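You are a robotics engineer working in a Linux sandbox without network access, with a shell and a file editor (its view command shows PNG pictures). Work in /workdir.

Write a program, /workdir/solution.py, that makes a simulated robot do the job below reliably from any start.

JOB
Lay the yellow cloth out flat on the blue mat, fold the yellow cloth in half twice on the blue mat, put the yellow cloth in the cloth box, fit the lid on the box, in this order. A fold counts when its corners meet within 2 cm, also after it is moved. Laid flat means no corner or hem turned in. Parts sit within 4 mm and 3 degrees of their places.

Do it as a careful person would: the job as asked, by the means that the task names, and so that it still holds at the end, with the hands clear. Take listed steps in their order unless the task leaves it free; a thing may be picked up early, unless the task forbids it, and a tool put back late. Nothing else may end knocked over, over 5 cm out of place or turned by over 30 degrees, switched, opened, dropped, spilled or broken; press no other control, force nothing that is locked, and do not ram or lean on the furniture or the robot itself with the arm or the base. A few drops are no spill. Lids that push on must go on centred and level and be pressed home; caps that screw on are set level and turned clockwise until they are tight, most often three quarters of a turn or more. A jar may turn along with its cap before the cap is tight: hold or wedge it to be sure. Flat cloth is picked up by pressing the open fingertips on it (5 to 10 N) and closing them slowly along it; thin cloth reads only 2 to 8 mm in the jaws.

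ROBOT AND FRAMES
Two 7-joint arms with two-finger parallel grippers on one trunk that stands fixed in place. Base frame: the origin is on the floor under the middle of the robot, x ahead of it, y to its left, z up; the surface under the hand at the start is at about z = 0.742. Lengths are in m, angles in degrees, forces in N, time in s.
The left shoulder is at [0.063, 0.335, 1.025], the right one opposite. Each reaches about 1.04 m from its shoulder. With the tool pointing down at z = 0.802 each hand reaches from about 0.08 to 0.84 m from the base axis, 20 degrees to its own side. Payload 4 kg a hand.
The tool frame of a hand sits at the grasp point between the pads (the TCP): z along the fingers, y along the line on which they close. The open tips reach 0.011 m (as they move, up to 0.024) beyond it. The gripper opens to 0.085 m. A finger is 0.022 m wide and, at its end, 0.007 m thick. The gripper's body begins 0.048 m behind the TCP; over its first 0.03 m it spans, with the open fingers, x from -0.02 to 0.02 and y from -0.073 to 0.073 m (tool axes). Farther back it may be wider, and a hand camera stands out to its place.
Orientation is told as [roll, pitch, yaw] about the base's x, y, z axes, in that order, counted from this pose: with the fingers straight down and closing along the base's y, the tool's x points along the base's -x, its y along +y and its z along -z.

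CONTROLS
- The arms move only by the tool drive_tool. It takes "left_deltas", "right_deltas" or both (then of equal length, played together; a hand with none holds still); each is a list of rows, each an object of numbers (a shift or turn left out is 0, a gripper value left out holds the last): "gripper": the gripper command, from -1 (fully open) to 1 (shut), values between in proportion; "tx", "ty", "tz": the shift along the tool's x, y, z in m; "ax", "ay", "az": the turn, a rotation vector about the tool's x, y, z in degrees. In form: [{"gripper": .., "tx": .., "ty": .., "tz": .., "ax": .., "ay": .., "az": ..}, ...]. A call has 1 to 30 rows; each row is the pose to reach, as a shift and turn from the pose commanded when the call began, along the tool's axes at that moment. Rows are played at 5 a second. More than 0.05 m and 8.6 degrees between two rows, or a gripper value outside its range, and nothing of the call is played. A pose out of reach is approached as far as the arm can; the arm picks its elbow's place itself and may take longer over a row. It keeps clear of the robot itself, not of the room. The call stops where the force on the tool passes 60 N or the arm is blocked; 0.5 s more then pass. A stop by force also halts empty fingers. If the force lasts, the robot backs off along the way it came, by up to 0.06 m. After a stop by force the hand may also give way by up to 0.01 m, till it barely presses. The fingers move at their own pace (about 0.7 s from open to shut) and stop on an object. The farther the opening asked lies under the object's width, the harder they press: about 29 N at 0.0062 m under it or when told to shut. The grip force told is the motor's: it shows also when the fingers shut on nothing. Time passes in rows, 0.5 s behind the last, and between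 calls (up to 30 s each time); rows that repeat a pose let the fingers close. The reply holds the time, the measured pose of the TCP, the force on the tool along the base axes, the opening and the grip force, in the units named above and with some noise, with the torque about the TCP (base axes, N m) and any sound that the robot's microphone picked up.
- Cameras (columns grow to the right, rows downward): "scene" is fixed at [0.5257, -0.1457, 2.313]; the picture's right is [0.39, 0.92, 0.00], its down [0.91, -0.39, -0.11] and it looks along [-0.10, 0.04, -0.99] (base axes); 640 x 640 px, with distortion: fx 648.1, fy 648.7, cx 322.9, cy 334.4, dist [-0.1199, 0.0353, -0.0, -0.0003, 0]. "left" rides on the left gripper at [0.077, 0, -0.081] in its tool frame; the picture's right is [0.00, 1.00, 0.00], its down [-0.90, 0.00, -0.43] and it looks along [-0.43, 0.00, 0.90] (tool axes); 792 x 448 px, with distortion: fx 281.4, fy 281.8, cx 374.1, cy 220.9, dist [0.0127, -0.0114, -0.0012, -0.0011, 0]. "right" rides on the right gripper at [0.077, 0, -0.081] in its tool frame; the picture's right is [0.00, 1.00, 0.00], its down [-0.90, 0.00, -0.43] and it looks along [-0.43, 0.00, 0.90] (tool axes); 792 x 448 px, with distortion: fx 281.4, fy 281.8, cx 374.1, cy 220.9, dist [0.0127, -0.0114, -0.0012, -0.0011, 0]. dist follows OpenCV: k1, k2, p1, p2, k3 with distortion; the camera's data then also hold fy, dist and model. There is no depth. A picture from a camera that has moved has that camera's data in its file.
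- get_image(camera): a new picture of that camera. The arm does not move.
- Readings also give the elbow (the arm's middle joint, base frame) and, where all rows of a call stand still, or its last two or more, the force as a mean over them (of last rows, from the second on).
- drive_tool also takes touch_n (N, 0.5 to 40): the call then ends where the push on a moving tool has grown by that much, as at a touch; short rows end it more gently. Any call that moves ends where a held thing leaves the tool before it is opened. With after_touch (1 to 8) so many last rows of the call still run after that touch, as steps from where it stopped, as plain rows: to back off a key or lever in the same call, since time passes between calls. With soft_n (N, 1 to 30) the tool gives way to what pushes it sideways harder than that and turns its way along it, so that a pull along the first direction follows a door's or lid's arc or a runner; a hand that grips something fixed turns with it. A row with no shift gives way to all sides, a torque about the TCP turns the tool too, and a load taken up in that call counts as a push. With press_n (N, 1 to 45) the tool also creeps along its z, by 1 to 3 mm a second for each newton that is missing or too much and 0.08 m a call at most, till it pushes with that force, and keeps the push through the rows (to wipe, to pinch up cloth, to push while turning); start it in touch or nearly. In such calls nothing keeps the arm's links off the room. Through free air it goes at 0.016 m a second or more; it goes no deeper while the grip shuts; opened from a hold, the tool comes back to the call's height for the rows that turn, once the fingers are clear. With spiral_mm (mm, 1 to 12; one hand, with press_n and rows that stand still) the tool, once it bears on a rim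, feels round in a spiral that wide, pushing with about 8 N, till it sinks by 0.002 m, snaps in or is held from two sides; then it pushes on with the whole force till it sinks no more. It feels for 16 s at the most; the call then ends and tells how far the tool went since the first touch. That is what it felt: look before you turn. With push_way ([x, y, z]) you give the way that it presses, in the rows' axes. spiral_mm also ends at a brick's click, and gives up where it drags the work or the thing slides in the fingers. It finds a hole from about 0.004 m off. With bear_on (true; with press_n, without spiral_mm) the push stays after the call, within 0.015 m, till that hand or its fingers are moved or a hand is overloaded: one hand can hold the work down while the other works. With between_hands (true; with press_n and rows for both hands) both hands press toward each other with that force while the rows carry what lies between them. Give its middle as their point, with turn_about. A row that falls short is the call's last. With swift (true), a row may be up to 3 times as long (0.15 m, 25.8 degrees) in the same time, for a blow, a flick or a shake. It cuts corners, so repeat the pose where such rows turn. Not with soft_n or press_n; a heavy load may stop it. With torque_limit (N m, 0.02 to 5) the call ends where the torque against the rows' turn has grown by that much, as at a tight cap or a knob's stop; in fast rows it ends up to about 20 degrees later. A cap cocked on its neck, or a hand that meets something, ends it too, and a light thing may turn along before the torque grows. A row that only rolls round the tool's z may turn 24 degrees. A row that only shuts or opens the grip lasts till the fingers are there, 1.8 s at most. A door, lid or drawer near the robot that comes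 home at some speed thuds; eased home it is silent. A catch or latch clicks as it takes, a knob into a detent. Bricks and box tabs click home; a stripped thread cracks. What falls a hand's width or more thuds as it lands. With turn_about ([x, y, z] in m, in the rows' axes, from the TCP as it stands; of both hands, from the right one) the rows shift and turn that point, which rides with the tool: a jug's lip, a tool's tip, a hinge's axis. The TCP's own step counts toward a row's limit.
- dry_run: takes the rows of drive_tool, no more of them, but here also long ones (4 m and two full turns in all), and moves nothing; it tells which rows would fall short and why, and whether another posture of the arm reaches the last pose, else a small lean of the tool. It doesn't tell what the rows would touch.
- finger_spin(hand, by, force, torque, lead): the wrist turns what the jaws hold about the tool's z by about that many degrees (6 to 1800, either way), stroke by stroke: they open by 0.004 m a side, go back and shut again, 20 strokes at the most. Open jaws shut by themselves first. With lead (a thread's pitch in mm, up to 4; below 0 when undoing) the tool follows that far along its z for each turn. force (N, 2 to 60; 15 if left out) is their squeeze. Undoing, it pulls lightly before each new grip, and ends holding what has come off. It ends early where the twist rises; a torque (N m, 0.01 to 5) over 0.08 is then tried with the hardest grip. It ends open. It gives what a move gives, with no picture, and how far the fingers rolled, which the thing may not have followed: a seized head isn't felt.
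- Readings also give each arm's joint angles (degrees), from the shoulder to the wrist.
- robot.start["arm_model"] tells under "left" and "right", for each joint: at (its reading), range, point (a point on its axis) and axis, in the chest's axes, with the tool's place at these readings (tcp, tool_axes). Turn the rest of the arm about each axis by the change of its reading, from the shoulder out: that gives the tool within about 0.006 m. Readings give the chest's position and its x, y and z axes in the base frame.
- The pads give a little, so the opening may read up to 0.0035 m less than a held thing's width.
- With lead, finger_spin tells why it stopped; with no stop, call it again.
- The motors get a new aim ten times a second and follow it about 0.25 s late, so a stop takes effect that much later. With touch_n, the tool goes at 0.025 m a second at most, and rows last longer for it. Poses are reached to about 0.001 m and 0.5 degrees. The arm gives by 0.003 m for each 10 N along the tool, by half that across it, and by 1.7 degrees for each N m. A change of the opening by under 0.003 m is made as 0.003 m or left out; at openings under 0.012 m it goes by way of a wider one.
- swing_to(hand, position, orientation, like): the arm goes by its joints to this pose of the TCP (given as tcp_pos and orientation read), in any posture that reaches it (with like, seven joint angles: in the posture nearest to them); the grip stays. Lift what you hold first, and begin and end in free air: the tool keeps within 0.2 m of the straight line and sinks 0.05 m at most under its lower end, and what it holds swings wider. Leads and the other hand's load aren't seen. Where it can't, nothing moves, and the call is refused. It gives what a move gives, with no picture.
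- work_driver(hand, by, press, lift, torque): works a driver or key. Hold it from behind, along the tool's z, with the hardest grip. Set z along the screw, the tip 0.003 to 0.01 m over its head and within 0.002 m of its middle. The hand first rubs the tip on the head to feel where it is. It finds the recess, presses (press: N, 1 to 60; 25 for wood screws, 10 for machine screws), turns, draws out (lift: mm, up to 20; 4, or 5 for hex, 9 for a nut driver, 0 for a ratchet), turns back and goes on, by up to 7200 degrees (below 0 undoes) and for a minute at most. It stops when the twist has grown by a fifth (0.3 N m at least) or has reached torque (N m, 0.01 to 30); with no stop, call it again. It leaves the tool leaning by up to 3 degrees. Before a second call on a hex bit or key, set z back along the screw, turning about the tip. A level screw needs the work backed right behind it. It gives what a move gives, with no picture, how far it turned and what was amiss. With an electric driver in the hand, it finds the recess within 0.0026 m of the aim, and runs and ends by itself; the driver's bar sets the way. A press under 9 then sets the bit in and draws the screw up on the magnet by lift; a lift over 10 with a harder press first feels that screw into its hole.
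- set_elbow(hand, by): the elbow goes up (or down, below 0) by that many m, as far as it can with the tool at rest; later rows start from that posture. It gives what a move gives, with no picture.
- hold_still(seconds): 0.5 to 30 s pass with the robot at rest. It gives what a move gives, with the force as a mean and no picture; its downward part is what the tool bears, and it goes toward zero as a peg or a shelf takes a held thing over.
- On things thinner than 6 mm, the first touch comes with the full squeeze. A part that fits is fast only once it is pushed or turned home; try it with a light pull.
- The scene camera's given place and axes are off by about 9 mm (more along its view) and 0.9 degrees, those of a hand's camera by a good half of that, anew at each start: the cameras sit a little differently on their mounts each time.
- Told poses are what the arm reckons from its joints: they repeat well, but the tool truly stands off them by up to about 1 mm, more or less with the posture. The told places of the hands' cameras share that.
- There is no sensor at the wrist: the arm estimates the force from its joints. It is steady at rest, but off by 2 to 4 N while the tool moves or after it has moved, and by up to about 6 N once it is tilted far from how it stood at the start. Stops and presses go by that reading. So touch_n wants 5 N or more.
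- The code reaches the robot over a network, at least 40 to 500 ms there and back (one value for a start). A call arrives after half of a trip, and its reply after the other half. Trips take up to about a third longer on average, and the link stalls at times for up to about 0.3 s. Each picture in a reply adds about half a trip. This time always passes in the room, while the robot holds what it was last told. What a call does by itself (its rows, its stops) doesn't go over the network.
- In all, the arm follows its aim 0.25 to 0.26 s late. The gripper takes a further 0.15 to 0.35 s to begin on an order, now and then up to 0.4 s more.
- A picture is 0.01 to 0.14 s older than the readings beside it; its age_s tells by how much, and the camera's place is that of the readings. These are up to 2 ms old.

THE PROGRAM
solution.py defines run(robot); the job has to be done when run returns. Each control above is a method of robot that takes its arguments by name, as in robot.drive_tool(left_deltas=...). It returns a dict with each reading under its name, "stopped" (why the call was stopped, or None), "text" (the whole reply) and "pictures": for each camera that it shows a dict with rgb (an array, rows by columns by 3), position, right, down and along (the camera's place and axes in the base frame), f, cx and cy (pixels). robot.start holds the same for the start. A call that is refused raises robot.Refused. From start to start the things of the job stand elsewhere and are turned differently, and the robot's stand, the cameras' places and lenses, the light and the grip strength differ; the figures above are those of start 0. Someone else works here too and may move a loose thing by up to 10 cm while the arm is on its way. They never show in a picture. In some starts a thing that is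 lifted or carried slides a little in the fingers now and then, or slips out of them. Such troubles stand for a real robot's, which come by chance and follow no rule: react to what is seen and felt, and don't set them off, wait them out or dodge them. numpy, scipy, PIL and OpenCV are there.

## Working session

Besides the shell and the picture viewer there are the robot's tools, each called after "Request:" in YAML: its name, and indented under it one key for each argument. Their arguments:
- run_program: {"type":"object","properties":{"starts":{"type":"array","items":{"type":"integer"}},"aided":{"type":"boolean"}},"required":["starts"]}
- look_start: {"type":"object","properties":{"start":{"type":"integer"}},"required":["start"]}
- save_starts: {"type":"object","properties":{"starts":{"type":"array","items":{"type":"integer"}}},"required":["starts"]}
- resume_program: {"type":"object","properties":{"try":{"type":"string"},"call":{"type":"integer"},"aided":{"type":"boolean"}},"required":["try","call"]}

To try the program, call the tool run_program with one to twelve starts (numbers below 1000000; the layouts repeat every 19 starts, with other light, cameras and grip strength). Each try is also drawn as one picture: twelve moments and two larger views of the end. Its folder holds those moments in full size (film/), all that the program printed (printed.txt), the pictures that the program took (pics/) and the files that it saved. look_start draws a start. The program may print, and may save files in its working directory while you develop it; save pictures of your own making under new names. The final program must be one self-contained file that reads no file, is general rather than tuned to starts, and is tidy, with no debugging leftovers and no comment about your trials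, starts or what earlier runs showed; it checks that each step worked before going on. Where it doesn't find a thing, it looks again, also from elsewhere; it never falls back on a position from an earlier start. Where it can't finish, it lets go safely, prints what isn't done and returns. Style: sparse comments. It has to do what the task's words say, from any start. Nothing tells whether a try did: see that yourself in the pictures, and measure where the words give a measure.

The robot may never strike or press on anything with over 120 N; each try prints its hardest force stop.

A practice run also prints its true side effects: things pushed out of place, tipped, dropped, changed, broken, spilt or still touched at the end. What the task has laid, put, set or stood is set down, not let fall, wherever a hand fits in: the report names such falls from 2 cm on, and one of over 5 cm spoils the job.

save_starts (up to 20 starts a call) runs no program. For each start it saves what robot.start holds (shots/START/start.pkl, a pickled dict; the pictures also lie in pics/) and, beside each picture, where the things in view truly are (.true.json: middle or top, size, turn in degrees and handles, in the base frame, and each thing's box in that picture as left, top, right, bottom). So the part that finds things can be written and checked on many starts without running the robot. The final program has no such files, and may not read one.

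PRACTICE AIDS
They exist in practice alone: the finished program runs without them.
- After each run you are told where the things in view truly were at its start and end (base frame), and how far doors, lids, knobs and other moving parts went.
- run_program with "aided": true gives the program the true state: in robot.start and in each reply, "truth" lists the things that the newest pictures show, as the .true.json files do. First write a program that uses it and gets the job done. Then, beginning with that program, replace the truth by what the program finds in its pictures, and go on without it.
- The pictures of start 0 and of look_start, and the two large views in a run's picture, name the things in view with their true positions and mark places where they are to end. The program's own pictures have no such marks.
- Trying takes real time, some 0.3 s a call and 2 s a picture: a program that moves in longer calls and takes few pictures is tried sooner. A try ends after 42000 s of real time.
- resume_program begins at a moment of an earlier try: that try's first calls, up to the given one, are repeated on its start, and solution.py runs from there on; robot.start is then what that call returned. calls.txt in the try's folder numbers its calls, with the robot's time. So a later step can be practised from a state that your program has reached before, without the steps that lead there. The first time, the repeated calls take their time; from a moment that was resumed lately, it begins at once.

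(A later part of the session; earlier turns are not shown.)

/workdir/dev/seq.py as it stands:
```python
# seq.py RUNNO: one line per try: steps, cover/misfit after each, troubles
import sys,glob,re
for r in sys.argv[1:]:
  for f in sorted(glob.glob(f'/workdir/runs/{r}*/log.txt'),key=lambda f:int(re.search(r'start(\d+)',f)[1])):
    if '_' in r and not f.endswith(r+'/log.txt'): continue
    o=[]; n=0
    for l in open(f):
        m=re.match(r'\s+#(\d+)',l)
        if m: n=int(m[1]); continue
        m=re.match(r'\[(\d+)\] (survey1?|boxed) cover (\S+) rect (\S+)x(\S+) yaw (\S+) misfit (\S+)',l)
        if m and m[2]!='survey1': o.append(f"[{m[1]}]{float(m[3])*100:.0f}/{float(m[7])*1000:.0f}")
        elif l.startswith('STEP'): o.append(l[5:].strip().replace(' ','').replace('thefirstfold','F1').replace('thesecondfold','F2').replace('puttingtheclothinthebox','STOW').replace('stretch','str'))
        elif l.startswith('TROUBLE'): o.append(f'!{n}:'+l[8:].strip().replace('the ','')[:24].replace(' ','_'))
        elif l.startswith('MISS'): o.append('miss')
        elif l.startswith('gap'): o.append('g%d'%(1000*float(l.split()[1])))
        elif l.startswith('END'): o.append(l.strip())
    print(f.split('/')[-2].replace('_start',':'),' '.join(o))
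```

```bash
cd /workdir && cat src/e_spread.py src/f_fold.py
```

```text
    # ------------------------------------------------------------ laying the cloth flat

    def lay(self):
        """Lift the cloth, draw it taut and drag it down over the mat.

        What comes down as a whole sheet is drawn on till the held hem is past the table's edge, where its pleat can drop out."""
        way = unit(self.arms.at["left"][:2] - self.arms.at["right"][:2])

        def aloft(gap):
            return {h: spot([-0.03, self.middle] + SIDE[h] * way * gap / 2, 0.37) for h in HANDS}

        self.move_pair([{h: self.rise(h, 0.1) for h in HANDS}, aloft(max(0.17, self.gap() - 0.01))])
        if way[1] < 0.9:
            self.move_pair([aloft(0.34)], 0.004, touch_n=5)
        self.move_pair([self.pair(0.06, 0.37, np.clip(self.gap() - 0.01, 0.17, 0.27))])
        self.move_pair([self.pair(0.06, 0.37, 0.42)], 0.004, touch_n=5)
        gap = self.gap() - 0.005
        dbg("gap", gap, self.held); _A[0] = 0; snap(self, "taut")  #DBG
        self.move_pair([self.pair(x, z, gap) for x, z in [(0.14, 0.37)] * 4 + [(0.135, 0.31), (-0.1, 0.13)]], 0.025)
        whole = gap > 0.24 and self.covers((0.065, self.middle - 0.14), (0.105, self.middle + 0.14))
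        self.move_pair([self.pair(TABLE_EDGE + (-0.035 if whole else 0.05), 0.025, gap)], 0.025)
        self.unhand(HANDS)

    def covers(self, low, high):
        share = Grid(low, high, 0.004).share([self.look(h) for h in HANDS], is_yellow)
        dbg("WHOLE", "%.2f %.2f" % (np.nanmean(share), np.isfinite(share).mean())); dbg_truth(self.frame)  #DBG
        return np.nansum(share) > 0.8 * max(np.isfinite(share).sum(), share.size / 3)

    @staticmethod
    def side_tips(shape, held):
        """Places on the sides of the drawn-out cloth, first those that stick out most."""
        distance = norm(shape.outline - held)
        aside = across(unit(shape.outline[np.argmax(distance)] - held))
        flank = sorted(shape.outline[abs(distance - 0.26) < 0.03], key=lambda xy: xy @ aside)
        tips = [c for c in shape.corners() if 0.19 < norm(c.xy - held) < 0.35] + [shape.hem_near(xy) for xy in flank[:1] + flank[-1:]]
        return sorted(tips, key=lambda c: -abs((c.xy - held) @ aside) - 0.15 * c.score)

    def open_out(self, shape):
        """Draw the cloth out by one corner, then lay it from that corner and one of its sides."""
        options = [(c, hold) for c in shape.corners() for hold in self.holds("left", c)[:1]]
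        if not options:
            return self.fetch(shape)
        corner, hold = max(options, key=lambda option: option[0].score + 2 * norm(option[0].xy - shape.centre))
        self.park("right")
        self.pinch({"left": corner}, {"left": hold})
        self.trail("left")
        self.move(left=spot(tilt=(0, 22)))
        left = self.arms.at["left"]
        for corner in self.side_tips(self.survey_with("right"), left[:2]):
            for hold in self.holds("right", corner, left[:2])[:6]:
                if self.arms.clearance({"left": left, "right": self.over(corner, hold)}) > 0:
                    dbg("pick", corner.xy, corner.score, hold)  #DBG
                    self.pinch({"right": corner}, {"right": hold})
                    return self.lay()
        self.unhand(["left"])

    def fetch(self, shape):
        """Pinch the cloth where it is easiest to reach, also in the box, and bring it to the middle of the mat."""
        room = np.minimum(cv2.distanceTransform(shape.mask.astype(np.uint8), cv2.DIST_L2, 3) * shape.grid.cell, 0.035)
        ease = np.minimum(room, abs(self.box.distance(shape.grid.xy)) - 0.015) - 0.02 * norm(shape.grid.xy - [-0.08, self.middle])
        xy = shape.grid.xy[np.unravel_index(np.argmax(ease), ease.shape)]
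        hand = "left" if xy[1] > self.middle else "right"
        self.park(OTHER[hand])
        self.travel({hand: spot(xy, 0.1, self.easy_yaw(hand, xy, 60), 0.05, (0, 0))}, 0.1)
        self.arms.move({hand: spot(z=-0.018)}, 0.004, touch_n=6)
        self.held[hand] = self.arms.at[hand][3]
        self.slide_fingers({hand: 0}, 0.003)
        self.move(0.03, **{hand: spot(z=0.36)})
        self.trail(hand)
        self.unhand([hand])

    def hem_to_lift(self, shape):
        """The ends of the best stretch of hem that begins at a square corner, and their holds; None if none shows."""
        corners = [c for c in shape.corners() if c.score > (HEM if shape.cover > 0.45 else SQUARE)]
        pairs = list(permutations(corners, 2))
        pairs += [pair for c in corners if c.score > SQUARE for end in shape.hem_ends(c) for pair in permutations((c, end))]
        options = []
        for left, right in pairs:
            length, along = norm(left.xy - right.xy), unit(left.xy - right.xy)
            inner = across(along) * np.sign((shape.centre - left.xy) @ across(along))
            if 0.19 < length < 0.37 and along[1] > -0.3 and min(left.inward @ unit(inner - along), right.inward @ unit(inner + along)) > 0.88:
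                ends = {"left": left, "right": right}
                if holds := self.two_holds(ends):
                    merit = 2 * length + sum(c.score + c.xy[0] - holds[h].cost / 600 for h, c in ends.items()) / 2
                    options.append((merit, ends, holds))
        return max(options, key=lambda option: option[0])[1:] if options else None

    @staticmethod
    def far_corners(shape):
        """The two far corners by hand, if the cloth lies in its full width and hangs over the table's edge."""
        slab = shape.rectangle()
        if shape.overhangs() and slab.size[0] > 0.22 and 0.32 < slab.size[1] < 0.39 and shape.cover * CLOTH ** 2 > 0.9 * slab.size.prod():
            ways = {h: heading(slab.yaw + 45 * SIDE[h]) for h in HANDS}
            return {h: Corner(shape.outline[np.argmax(shape.outline @ way)], -way, 0.0) for h, way in ways.items()}
        return None

    @staticmethod
    def slack_diagonal(shape):
        """Where four square corners show, the two that lie across the shorter diagonal, by hand; else None."""
        corners = sorted([c for c in shape.corners()[:4] if c.score > 0.72], key=lambda c: bearing(c.xy - shape.centre))
        if len(corners) < 4 or shape.cover < 0.8:
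            return None
        ends = min((corners[::2], corners[1::2]), key=lambda ends: norm(ends[0].xy - ends[1].xy))
        if 0.012 < CLOTH * 2 ** 0.5 - norm(ends[0].xy - ends[1].xy) < 0.09:
            return dict(zip(HANDS, sorted(ends, key=lambda c: -c.xy[1])))
        return None

    def drag(self, corners, shifts):
        """Press the shut fingertips on two corners and move them through these shifts."""
        places = {h: c.xy + 0.026 * c.inward for h, c in corners.items()}
        self.travel({h: spot(xy, 0.06, self.easy_yaw(h, xy, 10), 0, (0, 0)) for h, xy in places.items()})
        self.touch(HANDS)
        self.move(0.01, **{h: [spot(z=self.arms.at[h][2] - 0.0012)] + [spot(xy + shift) for shift in shifts[h]] + [spot()] for h, xy in places.items()})
        self.move(0.02, **{h: spot(z=0.06) for h in HANDS})

    def stretch(self, corners):
        span = corners["left"].xy - corners["right"].xy
        self.drag(corners, {h: [SIDE[h] * unit(span) * (CLOTH * 2 ** 0.5 - norm(span)) / 2] for h in HANDS})

    def draw_in(self, corners):
        """Draw the far hem taut and on, till the whole cloth is on the mat."""
        span = corners["left"].xy - corners["right"].xy
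        width = min(norm(span) + 0.025, CLOTH + 0.002)
        self.drag(corners, {h: [SIDE[h] * unit(span) * (width - norm(span)) / 2, [FAR_HEM, self.middle + SIDE[h] * width / 2] - c.xy]
                            for h, c in corners.items()})

    def spread(self, shape):
        """Work on the cloth till it lies flat."""
        lays = stretches = 0
        for _ in range(24):
            far, diagonal = self.far_corners(shape), self.slack_diagonal(shape)
            try:
                if self.box.distance(shape.centre) < 0.03:
                    self.fetch(shape)
                elif far and stretches < 2:
                    dbg("STEP draw")  #DBG
                    stretches += 1
                    self.draw_in(far)
                elif diagonal and stretches < 3:
                    dbg("STEP stretch")  #DBG
                    stretches += 1
                    self.stretch(diagonal)
                elif lays < (6 if shape.cover > 0.6 else 3) and (hem := self.hem_to_lift(shape)):
                    dbg("STEP", "hem" if min(c.score for c in hem[0].values()) == HEM else "edge", "%.0f" % (100 * norm(hem[0]["left"].xy - hem[0]["right"].xy))); dbg([c.xy for c in hem[0].values()], hem[1])  #DBG
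                    lays, stretches = lays + 1, 0
                    self.pinch(*hem)
                    self.lay()
                else:
                    dbg("STEP open")  #DBG
                    lays = stretches = 0
                    self.open_out(shape)
            except Trouble as trouble:
                dbg("TROUBLE", trouble)  #DBG
                self.let_go()
            shape = self.survey()
            if shape.folded(0):
                return shape
        raise Trouble("the cloth does not lie flat")

    # ------------------------------------------------------------ folding

    def edge_under(self, hand, xy, out, length=CLOTH):
        """The middle of a straight edge, as it is seen from close by."""
        shape, axes = Shape([self.look(hand)]), np.array([out, across(out)])
        local = (shape.outline - xy) @ axes.T
        beside = local[abs(local[:, 0] + 0.035) < 0.025, 1]
        parts = local[(abs(local) < [0.025, 0.04]).all(1), 0], beside[abs(beside - length / 2) < 0.025], beside[abs(beside + length / 2) < 0.025]
        dbg_map("edge", self, shape.views, [xy], [shape.outline]); dbg("edge", hand, [round(float(np.median(p)), 4) if len(p) else None for p in parts])  #DBG
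        if min(map(len, parts)) < 6:
            raise Trouble("the cloth is no longer where it was seen")
        hem, one_end, other_end = map(np.median, parts)
        return xy + np.array([hem + shape.grid.cell / 2, (one_end + other_end) / 2]) @ axes

    def pinch_ridge(self):
        """Pinch up a ridge from one hand to the other."""
        empty = HANDS
        for press in (0.0022, 0.0026, 0.003):
            empty = self.pinch_here(empty, press)
            if not empty:
                snap(self, "pinch")  #DBG
                return
            self.move(**{h: [spot(z=0.035), spot(grip=PINCH)] for h in empty})
        raise Trouble("the cloth could not be pinched")

    def fold(self, centre, way, path):
        """Lift the ridge till both halves hang from it, and lay them down together along way."""
        start = dict(self.arms.at)
        span = start["left"][:2] - start["right"][:2]

        def at(ahead, z, turn, lean, grip):
            turn += wrap(bearing(across(way)) - bearing(span), 360)
            axes = turn_z(turn)[:2, :2]
            return {h: spot(centre + ahead * way + SIDE[h] * axes @ span / 2, z, s[3] + turn, grip,
                            axes @ (s[4:6] - (h == "right") * lean * across(unit(span)))) for h, s in start.items()}

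        self.move_pair([{h: spot(z=z) for h in HANDS} for z in (0.14, 0.15, 0.16, 0.17, 0.185, 0.185)], 0.015)
        tr(self, "up")  #DBG
        self.move_pair([at(-0.16, 0.19, 0, 0, 0)] * 5, 0.02)
        tr(self, "hang")  #DBG
        self.move_pair([at(*point) for point in path[:-4]], 0.015)
        _A[0] += path[-1][2]; tr(self, "down")  #DBG
        self.held = {}
        self.move_pair([at(*point) for point in path[-4:]], 0.01)

    def fold_once(self, slab):
        """Halve the cloth and leave it askew, so that the arms pass each other at the second fold."""
        outs = {h: heading(slab.yaw + 90 * SIDE[h]) for h in HANDS}
        edges = {h: slab.centre + out * slab.size[1] / 2 for h, out in outs.items()}
        self.travel({h: spot(edges[h] - FROM_HEM * outs[h], 0.09, slab.yaw + 90 * SIDE[h], PINCH, (0, 0)) for h in HANDS})
        self.move(**{h: spot(self.edge_under(h, edges[h], outs[h]) - FROM_HEM * outs[h], 0.04) for h in HANDS})
        self.pinch_ridge()
        centre = np.array([max(-0.04, self.frame.from_base([0.43, 0, 0])[0]), self.middle + 0.01])
        askew = np.clip(self.bearing_from_shoulder("left", centre + [0.02, 0.14]) + 40, 10, 35)
        _A[0] = askew  #DBG
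        self.fold(centre, heading(askew), FIRST_LAY)

    def strip_under(self, xy, inward):
        """The open edge near xy, and how wide a strip of the lower layer shows there."""
        offsets = np.arange(-0.02, 0.045, 0.0005)
        places = xy + np.linspace(-0.06, 0.06, 120)[:, None, None] * across(inward) + offsets[:, None] * inward
        red = self.look("right").sample(at_height(places, 0.001))[0][..., 0].reshape(12, 10, -1).mean(1)
        red /= np.percentile(red, 85, axis=1, keepdims=True) + 1
        edges = offsets[np.argmax(red > 0.7, 1)]
        if abs(np.median(edges) - 0.01) > 0.02:
            raise Trouble("the cloth is no longer where it was seen")
        shadow = cv2.morphologyEx(red, cv2.MORPH_BLACKHAT, np.ones((1, 9))) * (abs(offsets - edges[:, None] - 0.01) < 0.0085)
        strips = (offsets[shadow.argmax(1)] - edges)[shadow.max(1) > 0.04]
        dbg("STRIP", np.round(edges[::5] * 1000).astype(int), np.round(strips * 1000).astype(int), int(100 * np.median(shadow.max(1))))  #DBG
        return xy + np.median(edges) * inward, np.median(strips) if len(strips) > 3 else 0.0

    def draw_back(self, creases, out, stroke):
        """Hands pin the crease with one finger and draw the upper layer toward it with the other."""
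        self.travel({h: spot(xy - 0.042 * out, 0.05, bearing(out) + 90 * SIDE[h], 0.055, (0, 0)) for h, xy in creases.items()}, 0.05)
        self.touch(list(creases))
        self.slide_fingers(dict.fromkeys(creases, 0.055 - stroke), 0.0025, out)

    def fold_again(self, slab):
        """Fold across the first crease. At the open edge a strip of the lower layer is bared and pinched; the upper layer rides on it."""
        out = heading(slab.yaw)
        hem = slab.centre - out * slab.size[0] / 2
        for attempt in range(6):
            self.travel({"right": spot(hem + 0.02 * out, 0.05, slab.yaw, PINCH, -14 * out)}, 0.05)
            hem, strip = self.strip_under(hem, out)
            tr(self, "drag")  #DBG
            crease = hem + slab.size[0] * out
            if strip > 0.0058:
                break
            if attempt or strip:
                self.draw_back({"left": crease}, out, 0.009 - strip)
            else:
                self.draw_back({h: crease + 0.12 * SIDE[h] * across(out) for h in HANDS}, out, 0.02)
        self.travel({"left": spot(crease - FROM_HEM * out, 0.08, slab.yaw + 180, PINCH, 4 * out)}, 0.05)
        hem, crease = self.edge_under("right", hem, -out), self.edge_under("left", crease, out)
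        self.move(0.025, left=spot(crease - FROM_HEM * out, 0.025), right=spot(hem + (np.clip(strip, 0.005, 0.01) - 0.0125) * out, 0.016, tilt=2 * out))
        self.pinch_ridge()
        self.fold((hem + crease) / 2 - 0.01 * (out + across(out)), -across(out), SECOND_LAY)

    def stow(self, slab):
        """Stand the second crease up between the fingers and draw the cloth over the rim, so that its layers never hang apart."""
        body = heading(slab.yaw + 90)
        edge = slab.centre - body * slab.size[1] / 2
        self.park("left")
        self.measure_box()
        self.travel({"right": spot(edge + 0.03 * body, 0.09, slab.yaw - 180, 0.04, (0, 0))})
        seen = Shape([self.look("right")]).hem_near(edge)
        if norm(seen.xy - edge) > 0.008:
            raise Trouble("the cloth is no longer where it was seen")
        self.move(0.03, right=spot(seen.xy + 0.01 * body, 0.05, tilt=-3 * body))
        if self.pinch_here(["right"], 0.003, body, thickest=0.02):
            raise Trouble("the cloth could not be pinched")
        snap(self, "gather")  #DBG
        box, body = self.box, heading(self.box.yaw + 90)
        for path in (((0.19, 0.035),), ((0.15, 0.085), (0.06, 0.085), (-0.025, 0.06), (-0.075, 0.02))):
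            self.move(0.015, right=[spot(z=0.035)] + [spot(box.centre + way * body, z, box.yaw - 180, None, (0, 0)) for way, z in path])
            self.check_holds()
            tr(self, "drawn")  #DBG
        self.release(0.03)
        tr(self, "released")  #DBG
        _A[0] = 0  #DBG

    def cloth_in_box(self):
        """Whether the cloth lies in the box, still folded."""
        self.measure_box()
        try:
            shape = Shape([self.look("right")], 0.007)
        except Trouble:
            return False
        dbg_shape(self, shape, "boxed"); snap(self, "boxed")  #DBG
        slab = shape.rectangle()
        return self.box.distance(shape.outline).max() < 0 and abs(slab.size - CLOTH / 2).max() < 0.018 and shape.misfit(slab) < 0.025
```

```bash
cd /workdir && cat src/g_lid.py src/z_run.py src/dbg.py build.py
```

```text
    # ------------------------------------------------------------ box and lid

    def look_down(self, hand, xy):
        self.travel({hand: self.viewpoint(hand, xy, 0.27)}, 0.11)
        return self.look(hand)

    def measure_box(self):
        for aside in ((0, 0), (0.05, 0.05), (-0.03, -0.06)):
            view = self.look_down("right", self.box.centre + aside)
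            box = locate_box([view], self.lid)
            if box and fit_slabs([(box, [view], whiteness, 0.15)])[0] > 0.6:
                self.box = box
                dbg("measure box", box.centre, box.yaw, box.size); dbg_truth(self.frame, "cloth box")  #DBG
                return
        raise Trouble("the box is not in sight")

    def find_knob(self, hand):
        """Look for the lid's knob from above; it may be on the mat or on the box."""
        for xy in (self.lid.centre, np.array([-0.05, 0.3 * SIDE[hand]]), np.array([-0.05, self.middle])):
            knob = locate_knob(self.look_down(hand, xy))
            if knob is not None:
                self.lid.centre = knob
                dbg("find knob", knob); dbg_truth(self.frame, "box lid"); dbg_state(self)  #DBG
                return
        raise Trouble("the lid is not in sight")

    def knob_under(self, hand, top):
        """Where the knob is, seen from just above it."""
        grid = Grid(self.lid.centre - 0.07, self.lid.centre + 0.07, 0.001)
        view = self.look(hand)
        green = np.nan_to_num(grid.share([view], is_green, top)).astype(np.float32)
        fits = cv2.filter2D(green, -1, disc(16), borderType=cv2.BORDER_CONSTANT)
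        if fits.max() < 0.8:
            raise Trouble("the lid is no longer where it was seen")
        places = grid.xy[fits > fits.max() - 0.03]
        return places[np.argmax(norm(places - view.pose()[0][:2]))]

    def take_lid(self, hand):
        """Grip the knob and lift the lid a little."""
        arms, xy = self.arms, self.lid.centre
        toward = self.bearing_from_shoulder(hand, xy)
        yaws = [toward + SIDE[hand] * turn for turn in (75, 180)]
        stances = [(yaw, tilt) for yaw, tilt in ((yaw, arms.level_tilt(hand, xy, yaw)) for yaw in yaws) if tilt is not None]
        if not stances:
            raise Trouble("the lid is out of reach")
        yaw, tilt = min(stances, key=lambda stance: round(norm(stance[1]) / 8))
        top = KNOB_HEIGHT
        if self.box.distance(xy) < 0.7 * LID:
            self.travel({hand: spot(xy, 0.1, yaw, 0, tilt)}, 0.11)
            arms.move({hand: spot(z=top - 0.005)}, 0.005, touch_n=5)
            top = max(top, arms.tip(hand)[2])
        self.travel({hand: spot(xy, top + 0.05, yaw, OPEN, tilt)}, 0.11)
        for height in (0.02, 0.005):
            self.move(**{hand: spot(xy, top + height)})
            before, xy = xy, self.knob_under(hand, top)
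            dbg("knob", xy, top)  #DBG
        if norm(xy - before) > 0.006:
            raise Trouble("the lid is no longer where it was seen")
        if arms.move({hand: [spot(xy), spot(z=top - KNOB_HEIGHT + KNOB_GRIP)]}, 0.005, touch_n=8):
            raise Trouble("the fingers met the knob")
        self.move(**{hand: spot(grip=0)})
        self.move(0.01, **{hand: spot(z=arms.at[hand][2] + 0.012)})
        self.check_knob(hand)

    def check_knob(self, hand):
        self.lid.centre = self.arms.at[hand][:2].copy()
        if not 0.027 < self.arms.width(hand) < 0.036:
            raise Trouble("the knob is not in the fingers")

    def lid_waypoint(self, hand, xy, yaw):
        """Where the hand has to go so that the lid, as it now sits in the fingers, has this place and yaw."""
        view, at = self.look(hand), self.arms.at[hand]
        eye, z = view.pose()[0], at[2] - KNOB_GRIP + LID_HEIGHT
        grid = Grid(at[:2] - 0.25, at[:2] + 0.25, 0.004)
        lid = Slab(*best_rectangle(grid, grid.share([view], is_pale, z), (LID, LID), range(-45, 45, 2), norm(grid.xy - at[:2]) < 0.005)[:2], LID, z, z)
        quality = fit_slabs([(lid, [view], whiteness, 0.15)])[0]
        slid = eye + (at_height(lid.centre, z) - eye) * LID / lid.size[0] - at_height(at[:2], z)
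        slid *= quality > 0.6 and 0.005 < norm(slid) < 0.03
        self.lid_sag = -slid[2]
        dbg("held", lid.centre, lid.yaw, lid.size[0], quality, slid); dbg_truth(self.frame, "box lid")  #DBG
        turn = wrap(yaw - lid.yaw, 90)
        return spot(xy - slid[:2], yaw=at[3] + turn, tilt=turn_z(turn)[:2, :2] @ at[4:6])

    def open_hand(self, hand, width=OPEN):
        """Open the hand; if it holds the lid, lower that first till it rests."""
        arms = self.arms
        if arms.at[hand][6] == 0 and arms.width(hand) > 0.02:
            arms.move({hand: spot(z=KNOB_GRIP - 0.004)}, 0.004, touch_n=6)
        self.move(**{hand: spot(grip=max(width, arms.at[hand][6]))})

    def carry_lid(self, xy):
        """Bring the lid to xy on the mat, square to the box."""
        for _ in range(5):
            hand = "left" if max(xy[1], self.lid.centre[1]) > self.middle + 0.1 else "right"
            try:
                self.park(OTHER[hand])
                self.take_lid(hand)
                self.move(0.025, **{hand: self.lid_waypoint(hand, xy, self.box.yaw)})
                self.check_knob(hand)
            except Trouble as trouble:
                dbg("TROUBLE", trouble)  #DBG
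                pass
            self.open_hand(hand)
            self.find_knob(hand)
            if norm(self.lid.centre - xy) < 0.025:
                return
        raise Trouble("the lid could not be moved")

    def seat_lid(self):
        """Set the held lid into the box's mouth and press it home."""
        arms, box = self.arms, self.box
        above = KNOB_GRIP + BOX_HEIGHT + 0.014
        self.move(0.02, right=self.lid_waypoint("right", box.centre + unit(self.lid.centre - box.centre) * 0.3, box.yaw))
        self.move(0.02, right=[spot(z=above + self.lid_sag), spot(box.centre)])
        for twist in (0, 0, 1, -1):
            self.check_knob("right")
            self.move(0.005, right=self.lid_waypoint("right", box.centre, box.yaw + twist))
            home = KNOB_GRIP + BOX_HEIGHT - LID_PLUG + self.lid_sag
            arms.move({"right": spot(z=home - 0.008)}, 0.003, touch_n=6)
            if arms.tip("right")[2] > home + 0.0028:
                arms.feel_round("right")
            dbg("seat", arms.tip("right"), home)  #DBG
            if arms.tip("right")[2] < home + 0.0028:
                arms.move({"right": spot(z=home - 0.012)}, 0.002, touch_n=15)
                return
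            self.move(0.005, right=spot(z=above + self.lid_sag))
        self.move(0.005, right=self.lid_waypoint("right", box.centre, box.yaw))

    def lid_sits(self):
        """Press on two opposite corners of the lid and feel whether both are down on the rim."""
        heights = []
        for corner in self.box.corners()[::2]:
            xy = self.box.centre + 0.75 * (corner - self.box.centre)
            self.travel({"right": spot(xy, 0.1, self.easy_yaw("right", xy), 0, (0, 0))}, 0.1)
            self.move(right=spot(z=0.068))
            self.arms.move({"right": spot(z=0.035)}, 0.002, touch_n=6)
            heights.append(self.arms.tip("right")[2] - (BOX_HEIGHT + LID_HEIGHT - LID_PLUG))
        dbg("heights", np.array(heights))  #DBG
        return -0.006 < min(heights) and max(heights) < 0.0008

    def fit_lid(self):
        for _ in range(3):
            self.carry_lid(np.array([-0.07, self.middle]))
            try:
                self.park("left")
                self.measure_box()
                self.take_lid("right")
                self.seat_lid()
            except Trouble as trouble:
                dbg("TROUBLE", trouble)  #DBG
                pass
            self.open_hand("right")
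            self.find_knob("right")
            if norm(self.lid.centre - self.box.centre) < 0.025 and self.lid_sits():
                return
        raise Trouble("the lid does not sit on the box")

    # ------------------------------------------------------------ all steps in order

    def pack_cloth(self):
        """Go on from whatever state the cloth is seen in, till it lies folded in the box."""
        folds = 0
        for _ in range(16):
            shape = self.survey()
            folds = next((n for n in (folds, folds - 1) if n > 0 and shape.folded(n)), 0)
            if not shape.folded(folds):
                self.done = 0
                shape = self.spread(shape)
            self.done = folds + 1
            dbg("STEP", STEPS[self.done])  #DBG
            try:
                (self.fold_once, self.fold_again, self.stow)[folds](shape.folded(folds))
            except Trouble as trouble:
                dbg("TROUBLE", trouble)  #DBG
                self.let_go()
            if folds == 2 and self.cloth_in_box():
                self.done = 4
                return
            folds = min(folds + 1, 2)
        raise Trouble("the cloth does not stay folded")

    def work(self):
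        self.get_ready()
        self.carry_lid(LID_PARK)
        self.pack_cloth()
        self.fit_lid()
        self.done = 5

    def withdraw(self):
        for step in (self.let_go, lambda: self.park("left"), lambda: self.park("right")):
            with suppress(Trouble, self.robot.Refused):
                step()


def run(robot):
    robot = DbgRobot(robot)  #DBG
    job = Job(robot)
    try:
        job.work()
    except (Trouble, robot.Refused) as trouble:
        print(f"Not done: {', '.join(STEPS[job.done:])} ({trouble}).")
    except Exception:  #DBG
        dbg(_tb.format_exc()); print(_tb.format_exc()[-60:]); return  #DBG
    job.withdraw()
    job.look("right"); dbg("END", job.done); dbg_truth(job.frame, "box lid"); dbg_truth(job.frame, "cloth box")  #DBG

import time as _time, json as _json, traceback as _tb
_log = open("log.txt", "w")
_T = {}
_N = [0]
_LIMIT = [380]
def dbg(*a):
    print(*[np.round(x, 4).tolist() if isinstance(x, (np.ndarray, float)) else x for x in a], file=_log, flush=True)
def dbg_note(reply):
    for t in reply.get("truth") or []:
        _T[t["name"] + (" top" if "top" in t and t["name"] != "blue mat" else "")] = t
def dbg_move(arms, track, options):
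    r = arms.reply
    for h in track:
        dbg(f"    #{_N[0]} t={r['clock']:.1f} {h[0]}", arms.tip(h), "err %.4f" % norm(arms.measured(h)[0] - arms.aim[h][0]), "yaw %.0f" % arms.at[h][3],
            "F", np.round(arms.force(h), 1), "w", r[h + "_grip_width"], r[h + "_grasp_force"], "q", np.round(r[h + "_joint angles"]).astype(int).tolist(), (r["stopped"] or "")[:110])
    extra = [l for l in r["text"].split("\n") if "sound" in l or "reach" in l or "heard" in l]
    if extra: dbg("    !!", extra)
def dbg_truth(frame, what="yellow cloth"):
    t = _T.get(what)
    if t is None: return None
    if what == "yellow cloth":
        k = frame.from_base(np.array(t["own_corners"]))
        dbg("  TRUE cloth", np.round(k, 3), "open", t["lies_open"], "top %.3f" % (t["top_z"] - TABLE_Z), "gaps", [int(1000 * d) for d in sorted(norm(k[i] - k[j]) for i in range(4) for j in range(i)) if d < 0.12]); return k
    c = frame.from_base(np.array(t.get("centre", t.get("top"))))
    dbg("  TRUE", what, c, "yaw %.1f" % wrap(t["yaw"] - bearing(frame.axes[:, 0]), 90), "tilt", t.get("tilt")); return c
class DbgRobot:
    def __init__(self, robot):
        self._r, self.start, self.Refused = robot, robot.start, robot.Refused
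        dbg_note(robot.start)
    def __getattr__(self, name):
        def call(**kw):
            _N[0] += 1
            if _N[0] > _LIMIT[0]: raise RuntimeError("call limit")
            rep = getattr(self._r, name)(**kw); dbg_note(rep); return rep
        return call
def dbg_map(name, job, views, marks=(), lines=(), low=(-0.3, -0.3), high=(0.26, 0.36)):
    if name == "boxed": low, high = (-0.3, -0.68), (0.26, -0.02)
    g = Grid(low, high, 0.001); ims = []
    for v in views:
        rgb, clear = v.sample(at_height(g.xy, 0)); im = np.ascontiguousarray((rgb * np.where(clear, 1, 0.5)[..., None])[..., ::-1].astype(np.uint8))
        px = lambda p: tuple(int(round(x)) for x in ((np.asarray(p)[:2] - g.low) / g.cell)[::-1])
        for l in lines: cv2.polylines(im, [np.array([px(p) for p in l])], True, (0, 0, 255), 1)
        for i, m in enumerate(marks): cv2.circle(im, px(m), 5, (0, 0, 255) if i == 0 else (255, 0, 255), 1)
        ims.append(im)
    cv2.imwrite(f"m{_N[0]:03d}_{name}.jpg", np.hstack(ims), [1, 92])
_S = {}
def dbg_state(job):
    sl = lambda x: [x.centre.tolist(), x.yaw]
    _S[_N[0]] = dict(origin=job.frame.origin.tolist(), axes=job.frame.axes.tolist(), mounts={k: v.tolist() for k, v in job.mounts.items()},
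                     lid=sl(job.lid), box=sl(job.box), held={h: float(x) for h, x in job.held.items()})
    _json.dump(_S, open("state.json", "w"))
def dbg_resume(robot):
    """A job as it stood in an earlier try (RESUME is put in by build.py)."""
    robot = DbgRobot(robot); _N[0] = RESUME["call"]
    start = dict(robot.start)
    if "left_tcp_pos" not in start: start = dict(robot._r.hold_still(seconds=0.5)); _N[0] += 1
    start["arm_model"] = RESUME["arm_model"]; robot.start = start
    job = Job(robot)
    job.frame.origin, job.frame.axes = np.array(RESUME["origin"]), np.array(RESUME["axes"])
    for k, v in RESUME["mounts"].items(): job.mounts[k][:] = v
    job.lid = Slab(*RESUME.get("lid", [LID_PARK, 0]), LID, LID_HEIGHT, LID_HEIGHT)
    job.box = Slab(*RESUME.get("box", [[-0.046, -0.344], 0]), BOX, 0.002, BOX_HEIGHT)
    job.held = dict(RESUME.get("held", {}))
    for h in HANDS:
        job.arms.at[h][3] = 130 * SIDE[h]
        if job.arms.width(h) < 0.01: job.arms.at[h][6] = 0
    job.arms.adopt()
    return job
def dbg_shape(job, shape, name, marks=None):
    cs = shape.corners(); dbg_state(job)
    r = shape.rectangle()
    dbg(f"[{_N[0]}]", name, "cover %.3f" % shape.cover, "rect %.3fx%.3f yaw %.0f misfit %.3f" % (*r.size, r.yaw, shape.misfit(r)), "corners", [(np.round(c.xy, 3).tolist(), round(bearing(c.inward)), round(c.score, 2)) for c in cs])
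    dbg_truth(job.frame)
    dbg_map(name, job, shape.views, marks if marks is not None else [c.xy for c in cs], [shape.outline])
def snap(job, name, hands=("right",)):
    for h in hands:
        v = job.look(h); cv2.imwrite(f"r{_N[0]:03d}_{name}_{h[0]}.jpg", v.rgb[..., ::-1].astype(np.uint8), [1, 92])
    dbg_state(job); t = _T.get("yellow cloth")
    if t is None: return
    k = job.frame.from_base(np.array(t["own_corners"])) @ turn_z(_A[0])
    dbg("--", _N[0], name, " ".join("(%d %d %d)" % tuple(np.round(p * 1000)) for p in k), "top %d" % (1000 * (t["top_z"] - TABLE_Z)), "gaps", [int(1000 * d) for d in sorted(norm(k[i] - k[j]) for i in range(4) for j in range(i)) if d < 0.12])
_A = [23]
def tr(job, name):
    dbg_state(job); t = _T.get("yellow cloth")
    if t is None: return
    k = job.frame.from_base(np.array(t["own_corners"])) @ turn_z(_A[0])
    dbg("--", _N[0], name, " ".join("(%d %d %d)" % tuple(np.round(p * 1000)) for p in k), "top %d" % (1000 * (t["top_z"] - TABLE_Z)), "gaps", [int(1000 * d) for d in sorted(norm(k[i] - k[j]) for i in range(4) for j in range(i)) if d < 0.12][-2:])
import sys, re, glob, json, pickle
final = '--final' in sys.argv
mains = [a for a in sys.argv[1:] if not a.startswith('--')]
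parts = sorted(glob.glob('/workdir/src/[a-z]_*.py'))
parts += mains
text = ''.join(open(p).read() for p in parts)
if final:
    text = ''.join(l for l in text.splitlines(True) if '#DBG' not in l)
else:
    extra = open('/workdir/src/dbg.py').read()
    for a in sys.argv:
        if a.startswith('--resume='):
            run, call = a[9:].split(':'); call = int(call)
            st = json.load(open(f'/workdir/runs/{run}/state.json'))
            if 'origin' not in st: st = st[str(max([int(k) for k in st if int(k) <= call + 2] or [min(map(int, st))]))]
            am = pickle.load(open('/workdir/shots/%d/start.pkl' % (int(run.split('start')[1]) % 19), 'rb'))['arm_model']
            st.update(call=call, arm_model={h: {'point': [list(map(float, p)) for p in am[h]['point']]} for h in ('left', 'right')})
            extra += 'RESUME = ' + repr(st) + '\n'
    text = text.replace('\nclass Trouble(', extra + '\nclass Trouble(', 1)
compile(text, 'solution.py', 'exec')
open('/workdir/solution.py', 'w').write(text)
print(len(text.splitlines()), 'lines')
```

```bash
cd /workdir && cat dev/f2.py && python3 dev/f2.py 059 && cat dev/x28.py && cat dev/ed.py
```

```text
# f2.py RUN [starts]: true corners through each second fold and stow, relative to their mean, layers from bottom to top
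import sys,glob,numpy as np,re
def rot(a): a=np.radians(a); return np.array([[np.cos(a),-np.sin(a),0],[np.sin(a),np.cos(a),0],[0,0,1]])
gap=lambda k:max(np.linalg.norm(a-b) for a in k for b in k)
ds=[f'/workdir/runs/{sys.argv[1]}_start{s}' for s in sys.argv[2:]] or sorted(glob.glob(f'/workdir/runs/{sys.argv[1]}_*'))
for d in ds:
    L=open(d+'/log.txt').read().split('\n'); o=[]
    for i,l in enumerate(L):
        m=re.match(r'\[(\d+)\] (survey|boxed) cover (\S+) rect (\S+)x(\S+) yaw (\S+) misfit (\S+)',l)
        if m and 'TRUE' in L[i+1] and float(m[7])<0.03 and float(m[4])<0.2:
            k=np.array(eval(re.search(r'\[\[.*\]\]',L[i+1])[0]))@rot(float(m[6]))*1000
            if gap(k)<60:
                order=np.argsort(k[:,2],kind='stable'); c=k.mean(0)
                o.append(f"[{m[1]}]{'Q' if m[2]=='survey' else 'BOX'} "+' '.join('%d(%d %d %d)'%(j,*np.round(k[j]-c)[:2],k[j,2]) for j in order)+' G%d'%gap(k)+('\n   ' if m[2]=='boxed' else ''))
            elif float(m[3])>0.45:
                pairs=sorted(((np.linalg.norm(k[a]-k[b]),a,b) for a in range(4) for b in range(a)))[:2]
                o.append(f"[{m[1]}]H "+' '.join('%d-%d(%d %d %d)'%(a,b,*np.round(k[a]-k[b])) for _,a,b in sorted(pairs,key=lambda p:k[p[1],1])))
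    if o: print(d.split('start')[1],' '.join(o).rstrip())
0 [177]H 1-0(-5 2 0) 3-2(7 -1 -5) [210]Q 0(-6 -1 1) 1(12 -3 1) 3(-6 0 2) 2(0 3 6) G19 [231]BOX 0(-3 4 5) 1(13 5 5) 3(-2 3 6) 2(-9 -13 11) G29
1 [261]H 1-0(18 12 0) 3-2(-5 -1 6) [299]Q 0(6 1 1) 2(-10 3 2) 1(8 -10 3) 3(-4 5 9) G22 [320]BOX 0(2 2 5) 1(8 -10 7) 2(-8 5 7) 3(-2 3 15) G22
11 [160]H 1-0(20 12 -5) 3-2(-6 -3 1) [191]Q 0(24 8 1) 1(8 -10 1) 2(-14 8 1) 3(-18 -6 3) G44 [212]BOX 0(9 8 5) 1(1 9 5) 3(-8 -25 7) 2(-2 8 8) G37
13 [316]H 2-1(-13 -2 -2) 3-0(4 -20 0) [362]Q 0(-12 5 1) 1(-1 5 1) 2(-2 1 1) 3(15 -11 7) G31
14 [178]H 1-0(0 2 -1) 3-2(-6 -6 0) [205]Q 0(-6 -11 1) 3(18 13 4) 2(-5 16 10) 1(-7 -17 12) G39 [226]BOX 0(-5 -4 5) 3(19 3 9) 1(-8 -5 11) 2(-5 6 11) G27
15 [190]H 3-2(6 8 -1) 1-0(-4 -9 14) [216]Q 0(-10 1 1) 2(11 -1 1) 3(-2 0 1) 1(2 -1 16) G21 [237]BOX 0(-5 5 5) 2(3 3 5) 3(1 3 5) 1(1 -12 20) G23
17 [122]H 3-0(-8 1 4) 2-1(-4 -2 0) [376]H 2-1(2 -5 -15) 3-0(4 3 -2)
2 [208]H 3-0(8 4 0) 2-1(9 3 0) [240]Q 0(10 -2 1) 3(2 0 1) 2(-9 1 2) 1(-4 0 3) G19 [261]BOX 0(1 -2 5) 3(-4 1 6) 2(-5 3 7) 1(8 -2 8) G13
4 [118]H 2-1(7 -2 0) 3-0(10 1 -2) [155]Q 1(-3 -14 1) 2(3 5 1) 3(-3 2 3) 0(3 7 5) G21 [176]BOX 1(0 -2 5) 2(3 4 6) 3(0 2 7) 0(-2 -4 10) G9
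6 [119]H 1-0(5 -4 -2) 3-2(-4 0 -1) [145]Q 0(9 -5 1) 1(3 4 1) 2(-10 0 2) 3(-1 1 2) G19 [166]BOX 0(4 3 5) 1(1 6 6) 2(-6 2 8) 3(1 -11 8) G17
8 [255]H 3-0(7 -2 0) 2-1(3 2 0) [293]Q 0(13 -5 1) 2(-14 3 1) 3(7 1 1) 1(-6 1 2) G29
9 [263]H 2-1(10 -4 -2) 3-0(3 -3 0) [360]H 2-1(8 -9 0) 3-0(5 -5 -2)

def run(robot):
    job = self = dbg_resume(robot); arms = job.arms; _LIMIT[0] = _N[0] + 90
    try:
        arms.at["right"][3] = wrap(arms.at["right"][3], 360)
        S = {h: a.copy() for h, a in arms.at.items()}
        out = unit(S["left"][:2] - S["right"][:2]); way = -across(out); mid = (S["left"][:2] + S["right"][:2]) / 2; _A[0] = bearing(out)
        self.fold(mid + 0.01 * way, way, SECOND_LAY)
        shape = self.survey()
        self.stow(shape.folded(2))
        c = self.box.corners()[1] + [0.035, -0.035]
        def top():
            self.travel({"right": spot(c + 0.035 * heading(-45), 0.075, -45, OPEN, (0, 0))}, 0.06); snap(self, "top")
        for press in (-0.0005, 0.0005):
            top()
            k = job.frame.from_base(np.array(_T["yellow cloth"]["own_corners"]))[:, :2]
            shift = np.array([k[:, 0].min(), k[:, 1].max()]) - k[3]; dbg("-- shift", shift)
            xy = k[3] + [0.02, -0.02]
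            self.move(right=spot(xy, 0.05, grip=0)); self.touch(["right"])
            self.move(0.01, right=[spot(z=arms.at["right"][2] - press), spot(xy + shift), spot(), spot(z=0.05)]); tr(self, "tidied")
        top()
    except Exception:
        dbg(_tb.format_exc()); print(_tb.format_exc()[-60:])
def sub(path, old, new):
    s = open(path).read(); assert s.count(old) == 1, (path, old[:50], s.count(old)); open(path, 'w').write(s.replace(old, new))
def cut(path, a, b, new):
    s = open(path).read(); i = s.index(a); j = s.index(b, i) if b else len(s); open(path, 'w').write(s[:i] + new + s[j:])
A, B, C, D, E, F, G, Z = ('/workdir/src/' + n + '.py' for n in 'a_base b_shape c_job d_cloth e_spread f_fold g_lid z_run'.split())
```

```bash
cd /workdir && python3 dev/seq.py 059 && cat dev/ears.py dev/hems.py dev/fv.py && ls runs | tail -30
```

```text
059:0 [38]24/58 open miss g305 [82]30/97 open g266 [118]41/137 hem29 g277 [141]61/24 draw [150]96/19 str [159]99/8 F1 [177]51/6 F2 [210]25/6 STOW [231]26/8 !243:stopped_in_row_10_(left_ END 5
059:1 [38]26/71 open g286 [72]36/119 edge28 g263 [94]51/33 edge26 g202 [113]64/32 hem24 g169 [132]64/87 edge30 g291 [153]66/75 edge28 g260 [178]59/12 open g265 [212]64/78 edge30 g272 [235]67/31 draw [244]100/7 F1 [261]51/8 F2 [299]26/11 STOW [320]26/5
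059:2 [38]25/43 open g382 [73]44/151 hem27 !74:cloth_is_no_longer_where [83]44/151 hem27 !84:cloth_is_no_longer_where [93]44/151 hem27 !94:cloth_is_no_longer_where [103]44/153 open g322 [140]47/84 edge29 g313 [161]80/17 edge34 g304 [182]70/7 draw [191]101/5 F1 [208]51/6 F2 [240]26/9 STOW [261]25/14 !273:stopped_in_row_14_(left_ END 5
059:4 [38]25/83 open g218 [71]57/35 edge22 g261 [92]71/8 draw [101]99/6 F1 [118]51/6 F2 miss [155]25/7 STOW [176]26/9 !182:lid_is_no_longer_where_i END 5
059:6 [38]27/52 open g210 [71]55/47 edge28 g291 [93]71/27 draw [102]99/6 F1 [119]51/6 F2 [145]26/11 STOW [166]26/13 END 5
059:8 !25:lid_is_no_longer_where_i [47]25/54 open miss miss g220 [96]52/40 edge26 miss miss g294 [132]70/48 edge31 g285 [155]56/39 hem24 g168 [174]68/91 edge30 g277 [197]72/17 draw [206]99/45 edge35 g305 [229]72/9 draw [238]101/6 F1 [255]52/6 F2 [293]27/14 open g338 [330]60/128 edge32 g295 [352]64/19 draw [361]100/14 edge35 g305
059:9 [38]23/88 open g337 [72]51/150 edge32 g297 [94]53/114 edge31 g267 [117]54/28 hem24 g155 [136]60/101 edge30 g281 [157]65/54 edge31 g274 [181]57/14 open g234 [216]78/21 edge35 g297 [237]67/9 draw [246]101/7 F1 [263]51/15 F2 miss [300]27/21 open g325 [334]67/17 draw [343]100/10 F1 [360]52/12 F2
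059:11 [38]25/67 open g284 [72]76/50 draw [81]87/50 hem29 g250 [104]68/24 draw [113]98/43 edge35 g309 [134]71/14 draw [143]100/13 F1 [160]51/7 F2 miss [191]26/12 STOW [212]27/22 END 5
059:13 [38]22/67 open g296 [72]31/72 open g311 [107]37/74 open miss g239 [147]24/71 open g192 [179]24/66 open g271 [215]65/77 edge33 g291 [238]78/29 hem31 g277 [260]70/25 draw [269]99/18 hem34 g306 [290]65/33 draw [299]100/14 F1 [316]50/16 F2 [362]25/5 STOW
059:14 [38]21/80 open g381 [73]32/77 edge26 g275 [94]23/73 open g351 [131]48/53 edge34 g308 [152]70/11 draw [161]100/6 F1 [178]51/14 F2 [205]26/11 STOW [226]25/17 END 5
059:15 !31:stopped_in_row_7_(left_h [52]28/72 open g195 [87]29/100 open g354 [122]33/73 hem33 g312 [143]60/51 hem30 g274 [164]70/13 draw [173]100/10 F1 [190]51/11 F2 [216]25/8 STOW [237]26/9 END 5
059:17 [38]23/85 open g235 [70]43/97 edge28 g302 [96]70/7 draw [105]100/6 F1 [122]51/6 F2 !155:stopped_in_row_8_(right_ [164]20/51 open g295 [201]32/75 open g332 [237]69/28 edge33 g301 [258]71/26 draw [267]100/22 hem32 g272 [288]73/14 draw [297]100/23 edge35 g289 [318]68/23 draw [327]101/16 edge35 g304 [350]71/8 draw [359]101/7 F1 [376]52/9 F2
# ears.py RUN..: for each nearly flat survey: per corner the missing depth seen, and the true corner (inward, z)
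import sys,re; sys.path.insert(0,'/workdir/dev')
from off import *
for d in sorted(sum((glob.glob(f'/workdir/runs/{r}_*') for r in sys.argv[1:]),[])):
    run=os.path.basename(d); L=open(d+'/log.txt').read().split('\n')
    for i,l in enumerate(L):
        m=re.match(r'\[(\d+)\] (survey) cover (\S+) rect (\S+)x(\S+) yaw (\S+) misfit (\S+)',l)
        if not m or 'TRUE' not in L[i+1] or float(m[3])<0.95 or float(m[7])>0.03: continue
        n=int(m[1]); k=np.array(eval(re.search(r'\[\[.*\]\]',L[i+1])[0])); sh=Shape([view_at(run,n-1),view_at(run,n)]); r=sh.rectangle(); o=[]
        for name,xy in zip(('FL','NL','NR','FR'),r.corners()):
            c=sh.square_corner(Corner(xy,unit(r.centre-xy),1)); j=norm(k[:,:2]-xy).argmin()
            o.append('%s%d %4.1f (%2d z%2d)'%(name,j,1000*((sh.outline-c.xy)@c.inward).min(),1000*(k[j,:2]-c.xy)@c.inward,1000*k[j,2]))
        print(f'{run[:3]}:{run[9:]:>2}:{n}',' | '.join(o))
# hems.py RUN starts: offline choice of hem_to_lift on each recorded survey
import sys,time; sys.path.insert(0,'/workdir/dev')
from mock import *
T=[]
for s in sys.argv[2:]:
    run=f'{sys.argv[1]}_start{s}'; r,j=job(int(s)%19,run)
    for f in sorted(glob.glob(f'/workdir/runs/{run}/m*_survey.jpg')):
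        n=int(os.path.basename(f)[1:4]); sh=Shape([view_at(run,n-1),view_at(run,n)])
        if sh.cover<0.33 or any(sh.folded(k) for k in range(3)) or j.far_corners(sh): continue
        t=time.time(); hem=j.hem_to_lift(sh); t=time.time()-t
        im=cv2.imread(f)[:,:660].copy(); px=lambda p:tuple(int(x) for x in ((p-[-0.3,-0.3])*1000)[::-1])
        for c in sh.corners():
            if c.score>SQUARE:
                for e in sh.hem_ends(c): cv2.line(im,px(c.xy),px(e.xy),(255,255,255),2)
        if hem:
            for h in HANDS:
                c,o=hem[0][h],hem[1][h]; p=c.xy+o.inset; d=heading(o.yaw+90)*0.02
                cv2.line(im,px(p-d),px(p+d),(0,0,255) if h=='right' else (0,160,0),8); cv2.line(im,px(p),px(p-0.06*heading(o.yaw)),(0,0,0),2)
        im=cv2.resize(im[30:500,100:600],(235,220),interpolation=cv2.INTER_AREA)
        cv2.putText(im,f'{s}:{n} {t:.1f}s '+(' '.join('%d'%o.carry for o in hem[1].values()) if hem else ''),(2,215),0,0.4,(255,255,255),1); T.append(im)
while len(T)%8: T.append(T[0]*0)
cv2.imwrite('/tmp/a.png',np.vstack([np.hstack(T[i:i+8]) for i in range(0,len(T),8)]))
# fv.py RUN starts : flat / halved / quartered / boxed maps with true corners
import sys,re; sys.path.insert(0,'/workdir/dev')
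from off import *
rows=[]; H=int(os.environ.get('H',330))
for s in sys.argv[2:]:
    run=f'{sys.argv[1]}_start{s}'; L=open(f'/workdir/runs/{run}/log.txt').read().split('\n'); T=[]
    for i,l in enumerate(L):
        m=re.match(r'\[(\d+)\] (survey|boxed) cover (\S+) rect (\S+)x(\S+) yaw (\S+) misfit (\S+)',l)
        if not m or 'TRUE' not in L[i+1]: continue
        nxt=next((x for x in L[i+2:i+6] if x.startswith('STEP')),'')
        if not(m[2]=='boxed' or 'fold' in nxt or 'box' in nxt): continue
        k=np.array(eval(re.search(r'\[\[.*\]\]',L[i+1])[0])); v=view_at(run,int(m[1])); sh=Shape([v]); r=sh.rectangle()
        size=r.size+0.04; cell=size[0]/H if size[0]>0.3 or size[1]<0.3 else size[1]/H
        g=Grid(-size/2,size/2,cell); R=turn_z(r.yaw)[:2,:2]
        im=np.ascontiguousarray(v.sample(at_height(r.centre+g.xy@R.T,0.003 if m[2]=='survey' else 0.007))[0][...,::-1].astype(np.uint8))
        for j,p in enumerate(k):
            q=(((p[:2]-r.centre)@R+size/2)/cell)[::-1].astype(int); cv2.circle(im,tuple(map(int,q)),2,[(0,0,255),(0,255,0),(255,0,255),(0,0,0)][j],-1)
        if size[0]<0.3<size[1]: im=np.ascontiguousarray(np.rot90(im))
        im=cv2.resize(im,(im.shape[1],H)); cv2.putText(im,f'{s}:{m[1]}',(2,11),0,0.4,(255,255,255),1); T.append(im)
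    rows.append(np.hstack(T[-4:]))
W=max(r.shape[1] for r in rows)
cv2.imwrite('/tmp/a.png',np.vstack([np.pad(r,((0,0),(0,W-r.shape[1]),(0,0))) for r in rows]))
054_start12
054_start14
054_start16
054_start2
054_start3
054_start5
054_start6
054_start7
054_start8
054_start9
055_start5
056_start10
057_start10
058_start10
059_start0
059_start1
059_start11
059_start13
059_start14
059_start15
059_start17
059_start2
059_start4
059_start6
059_start8
059_start9
060_start6
061_start6
062_start6
063_start6
```

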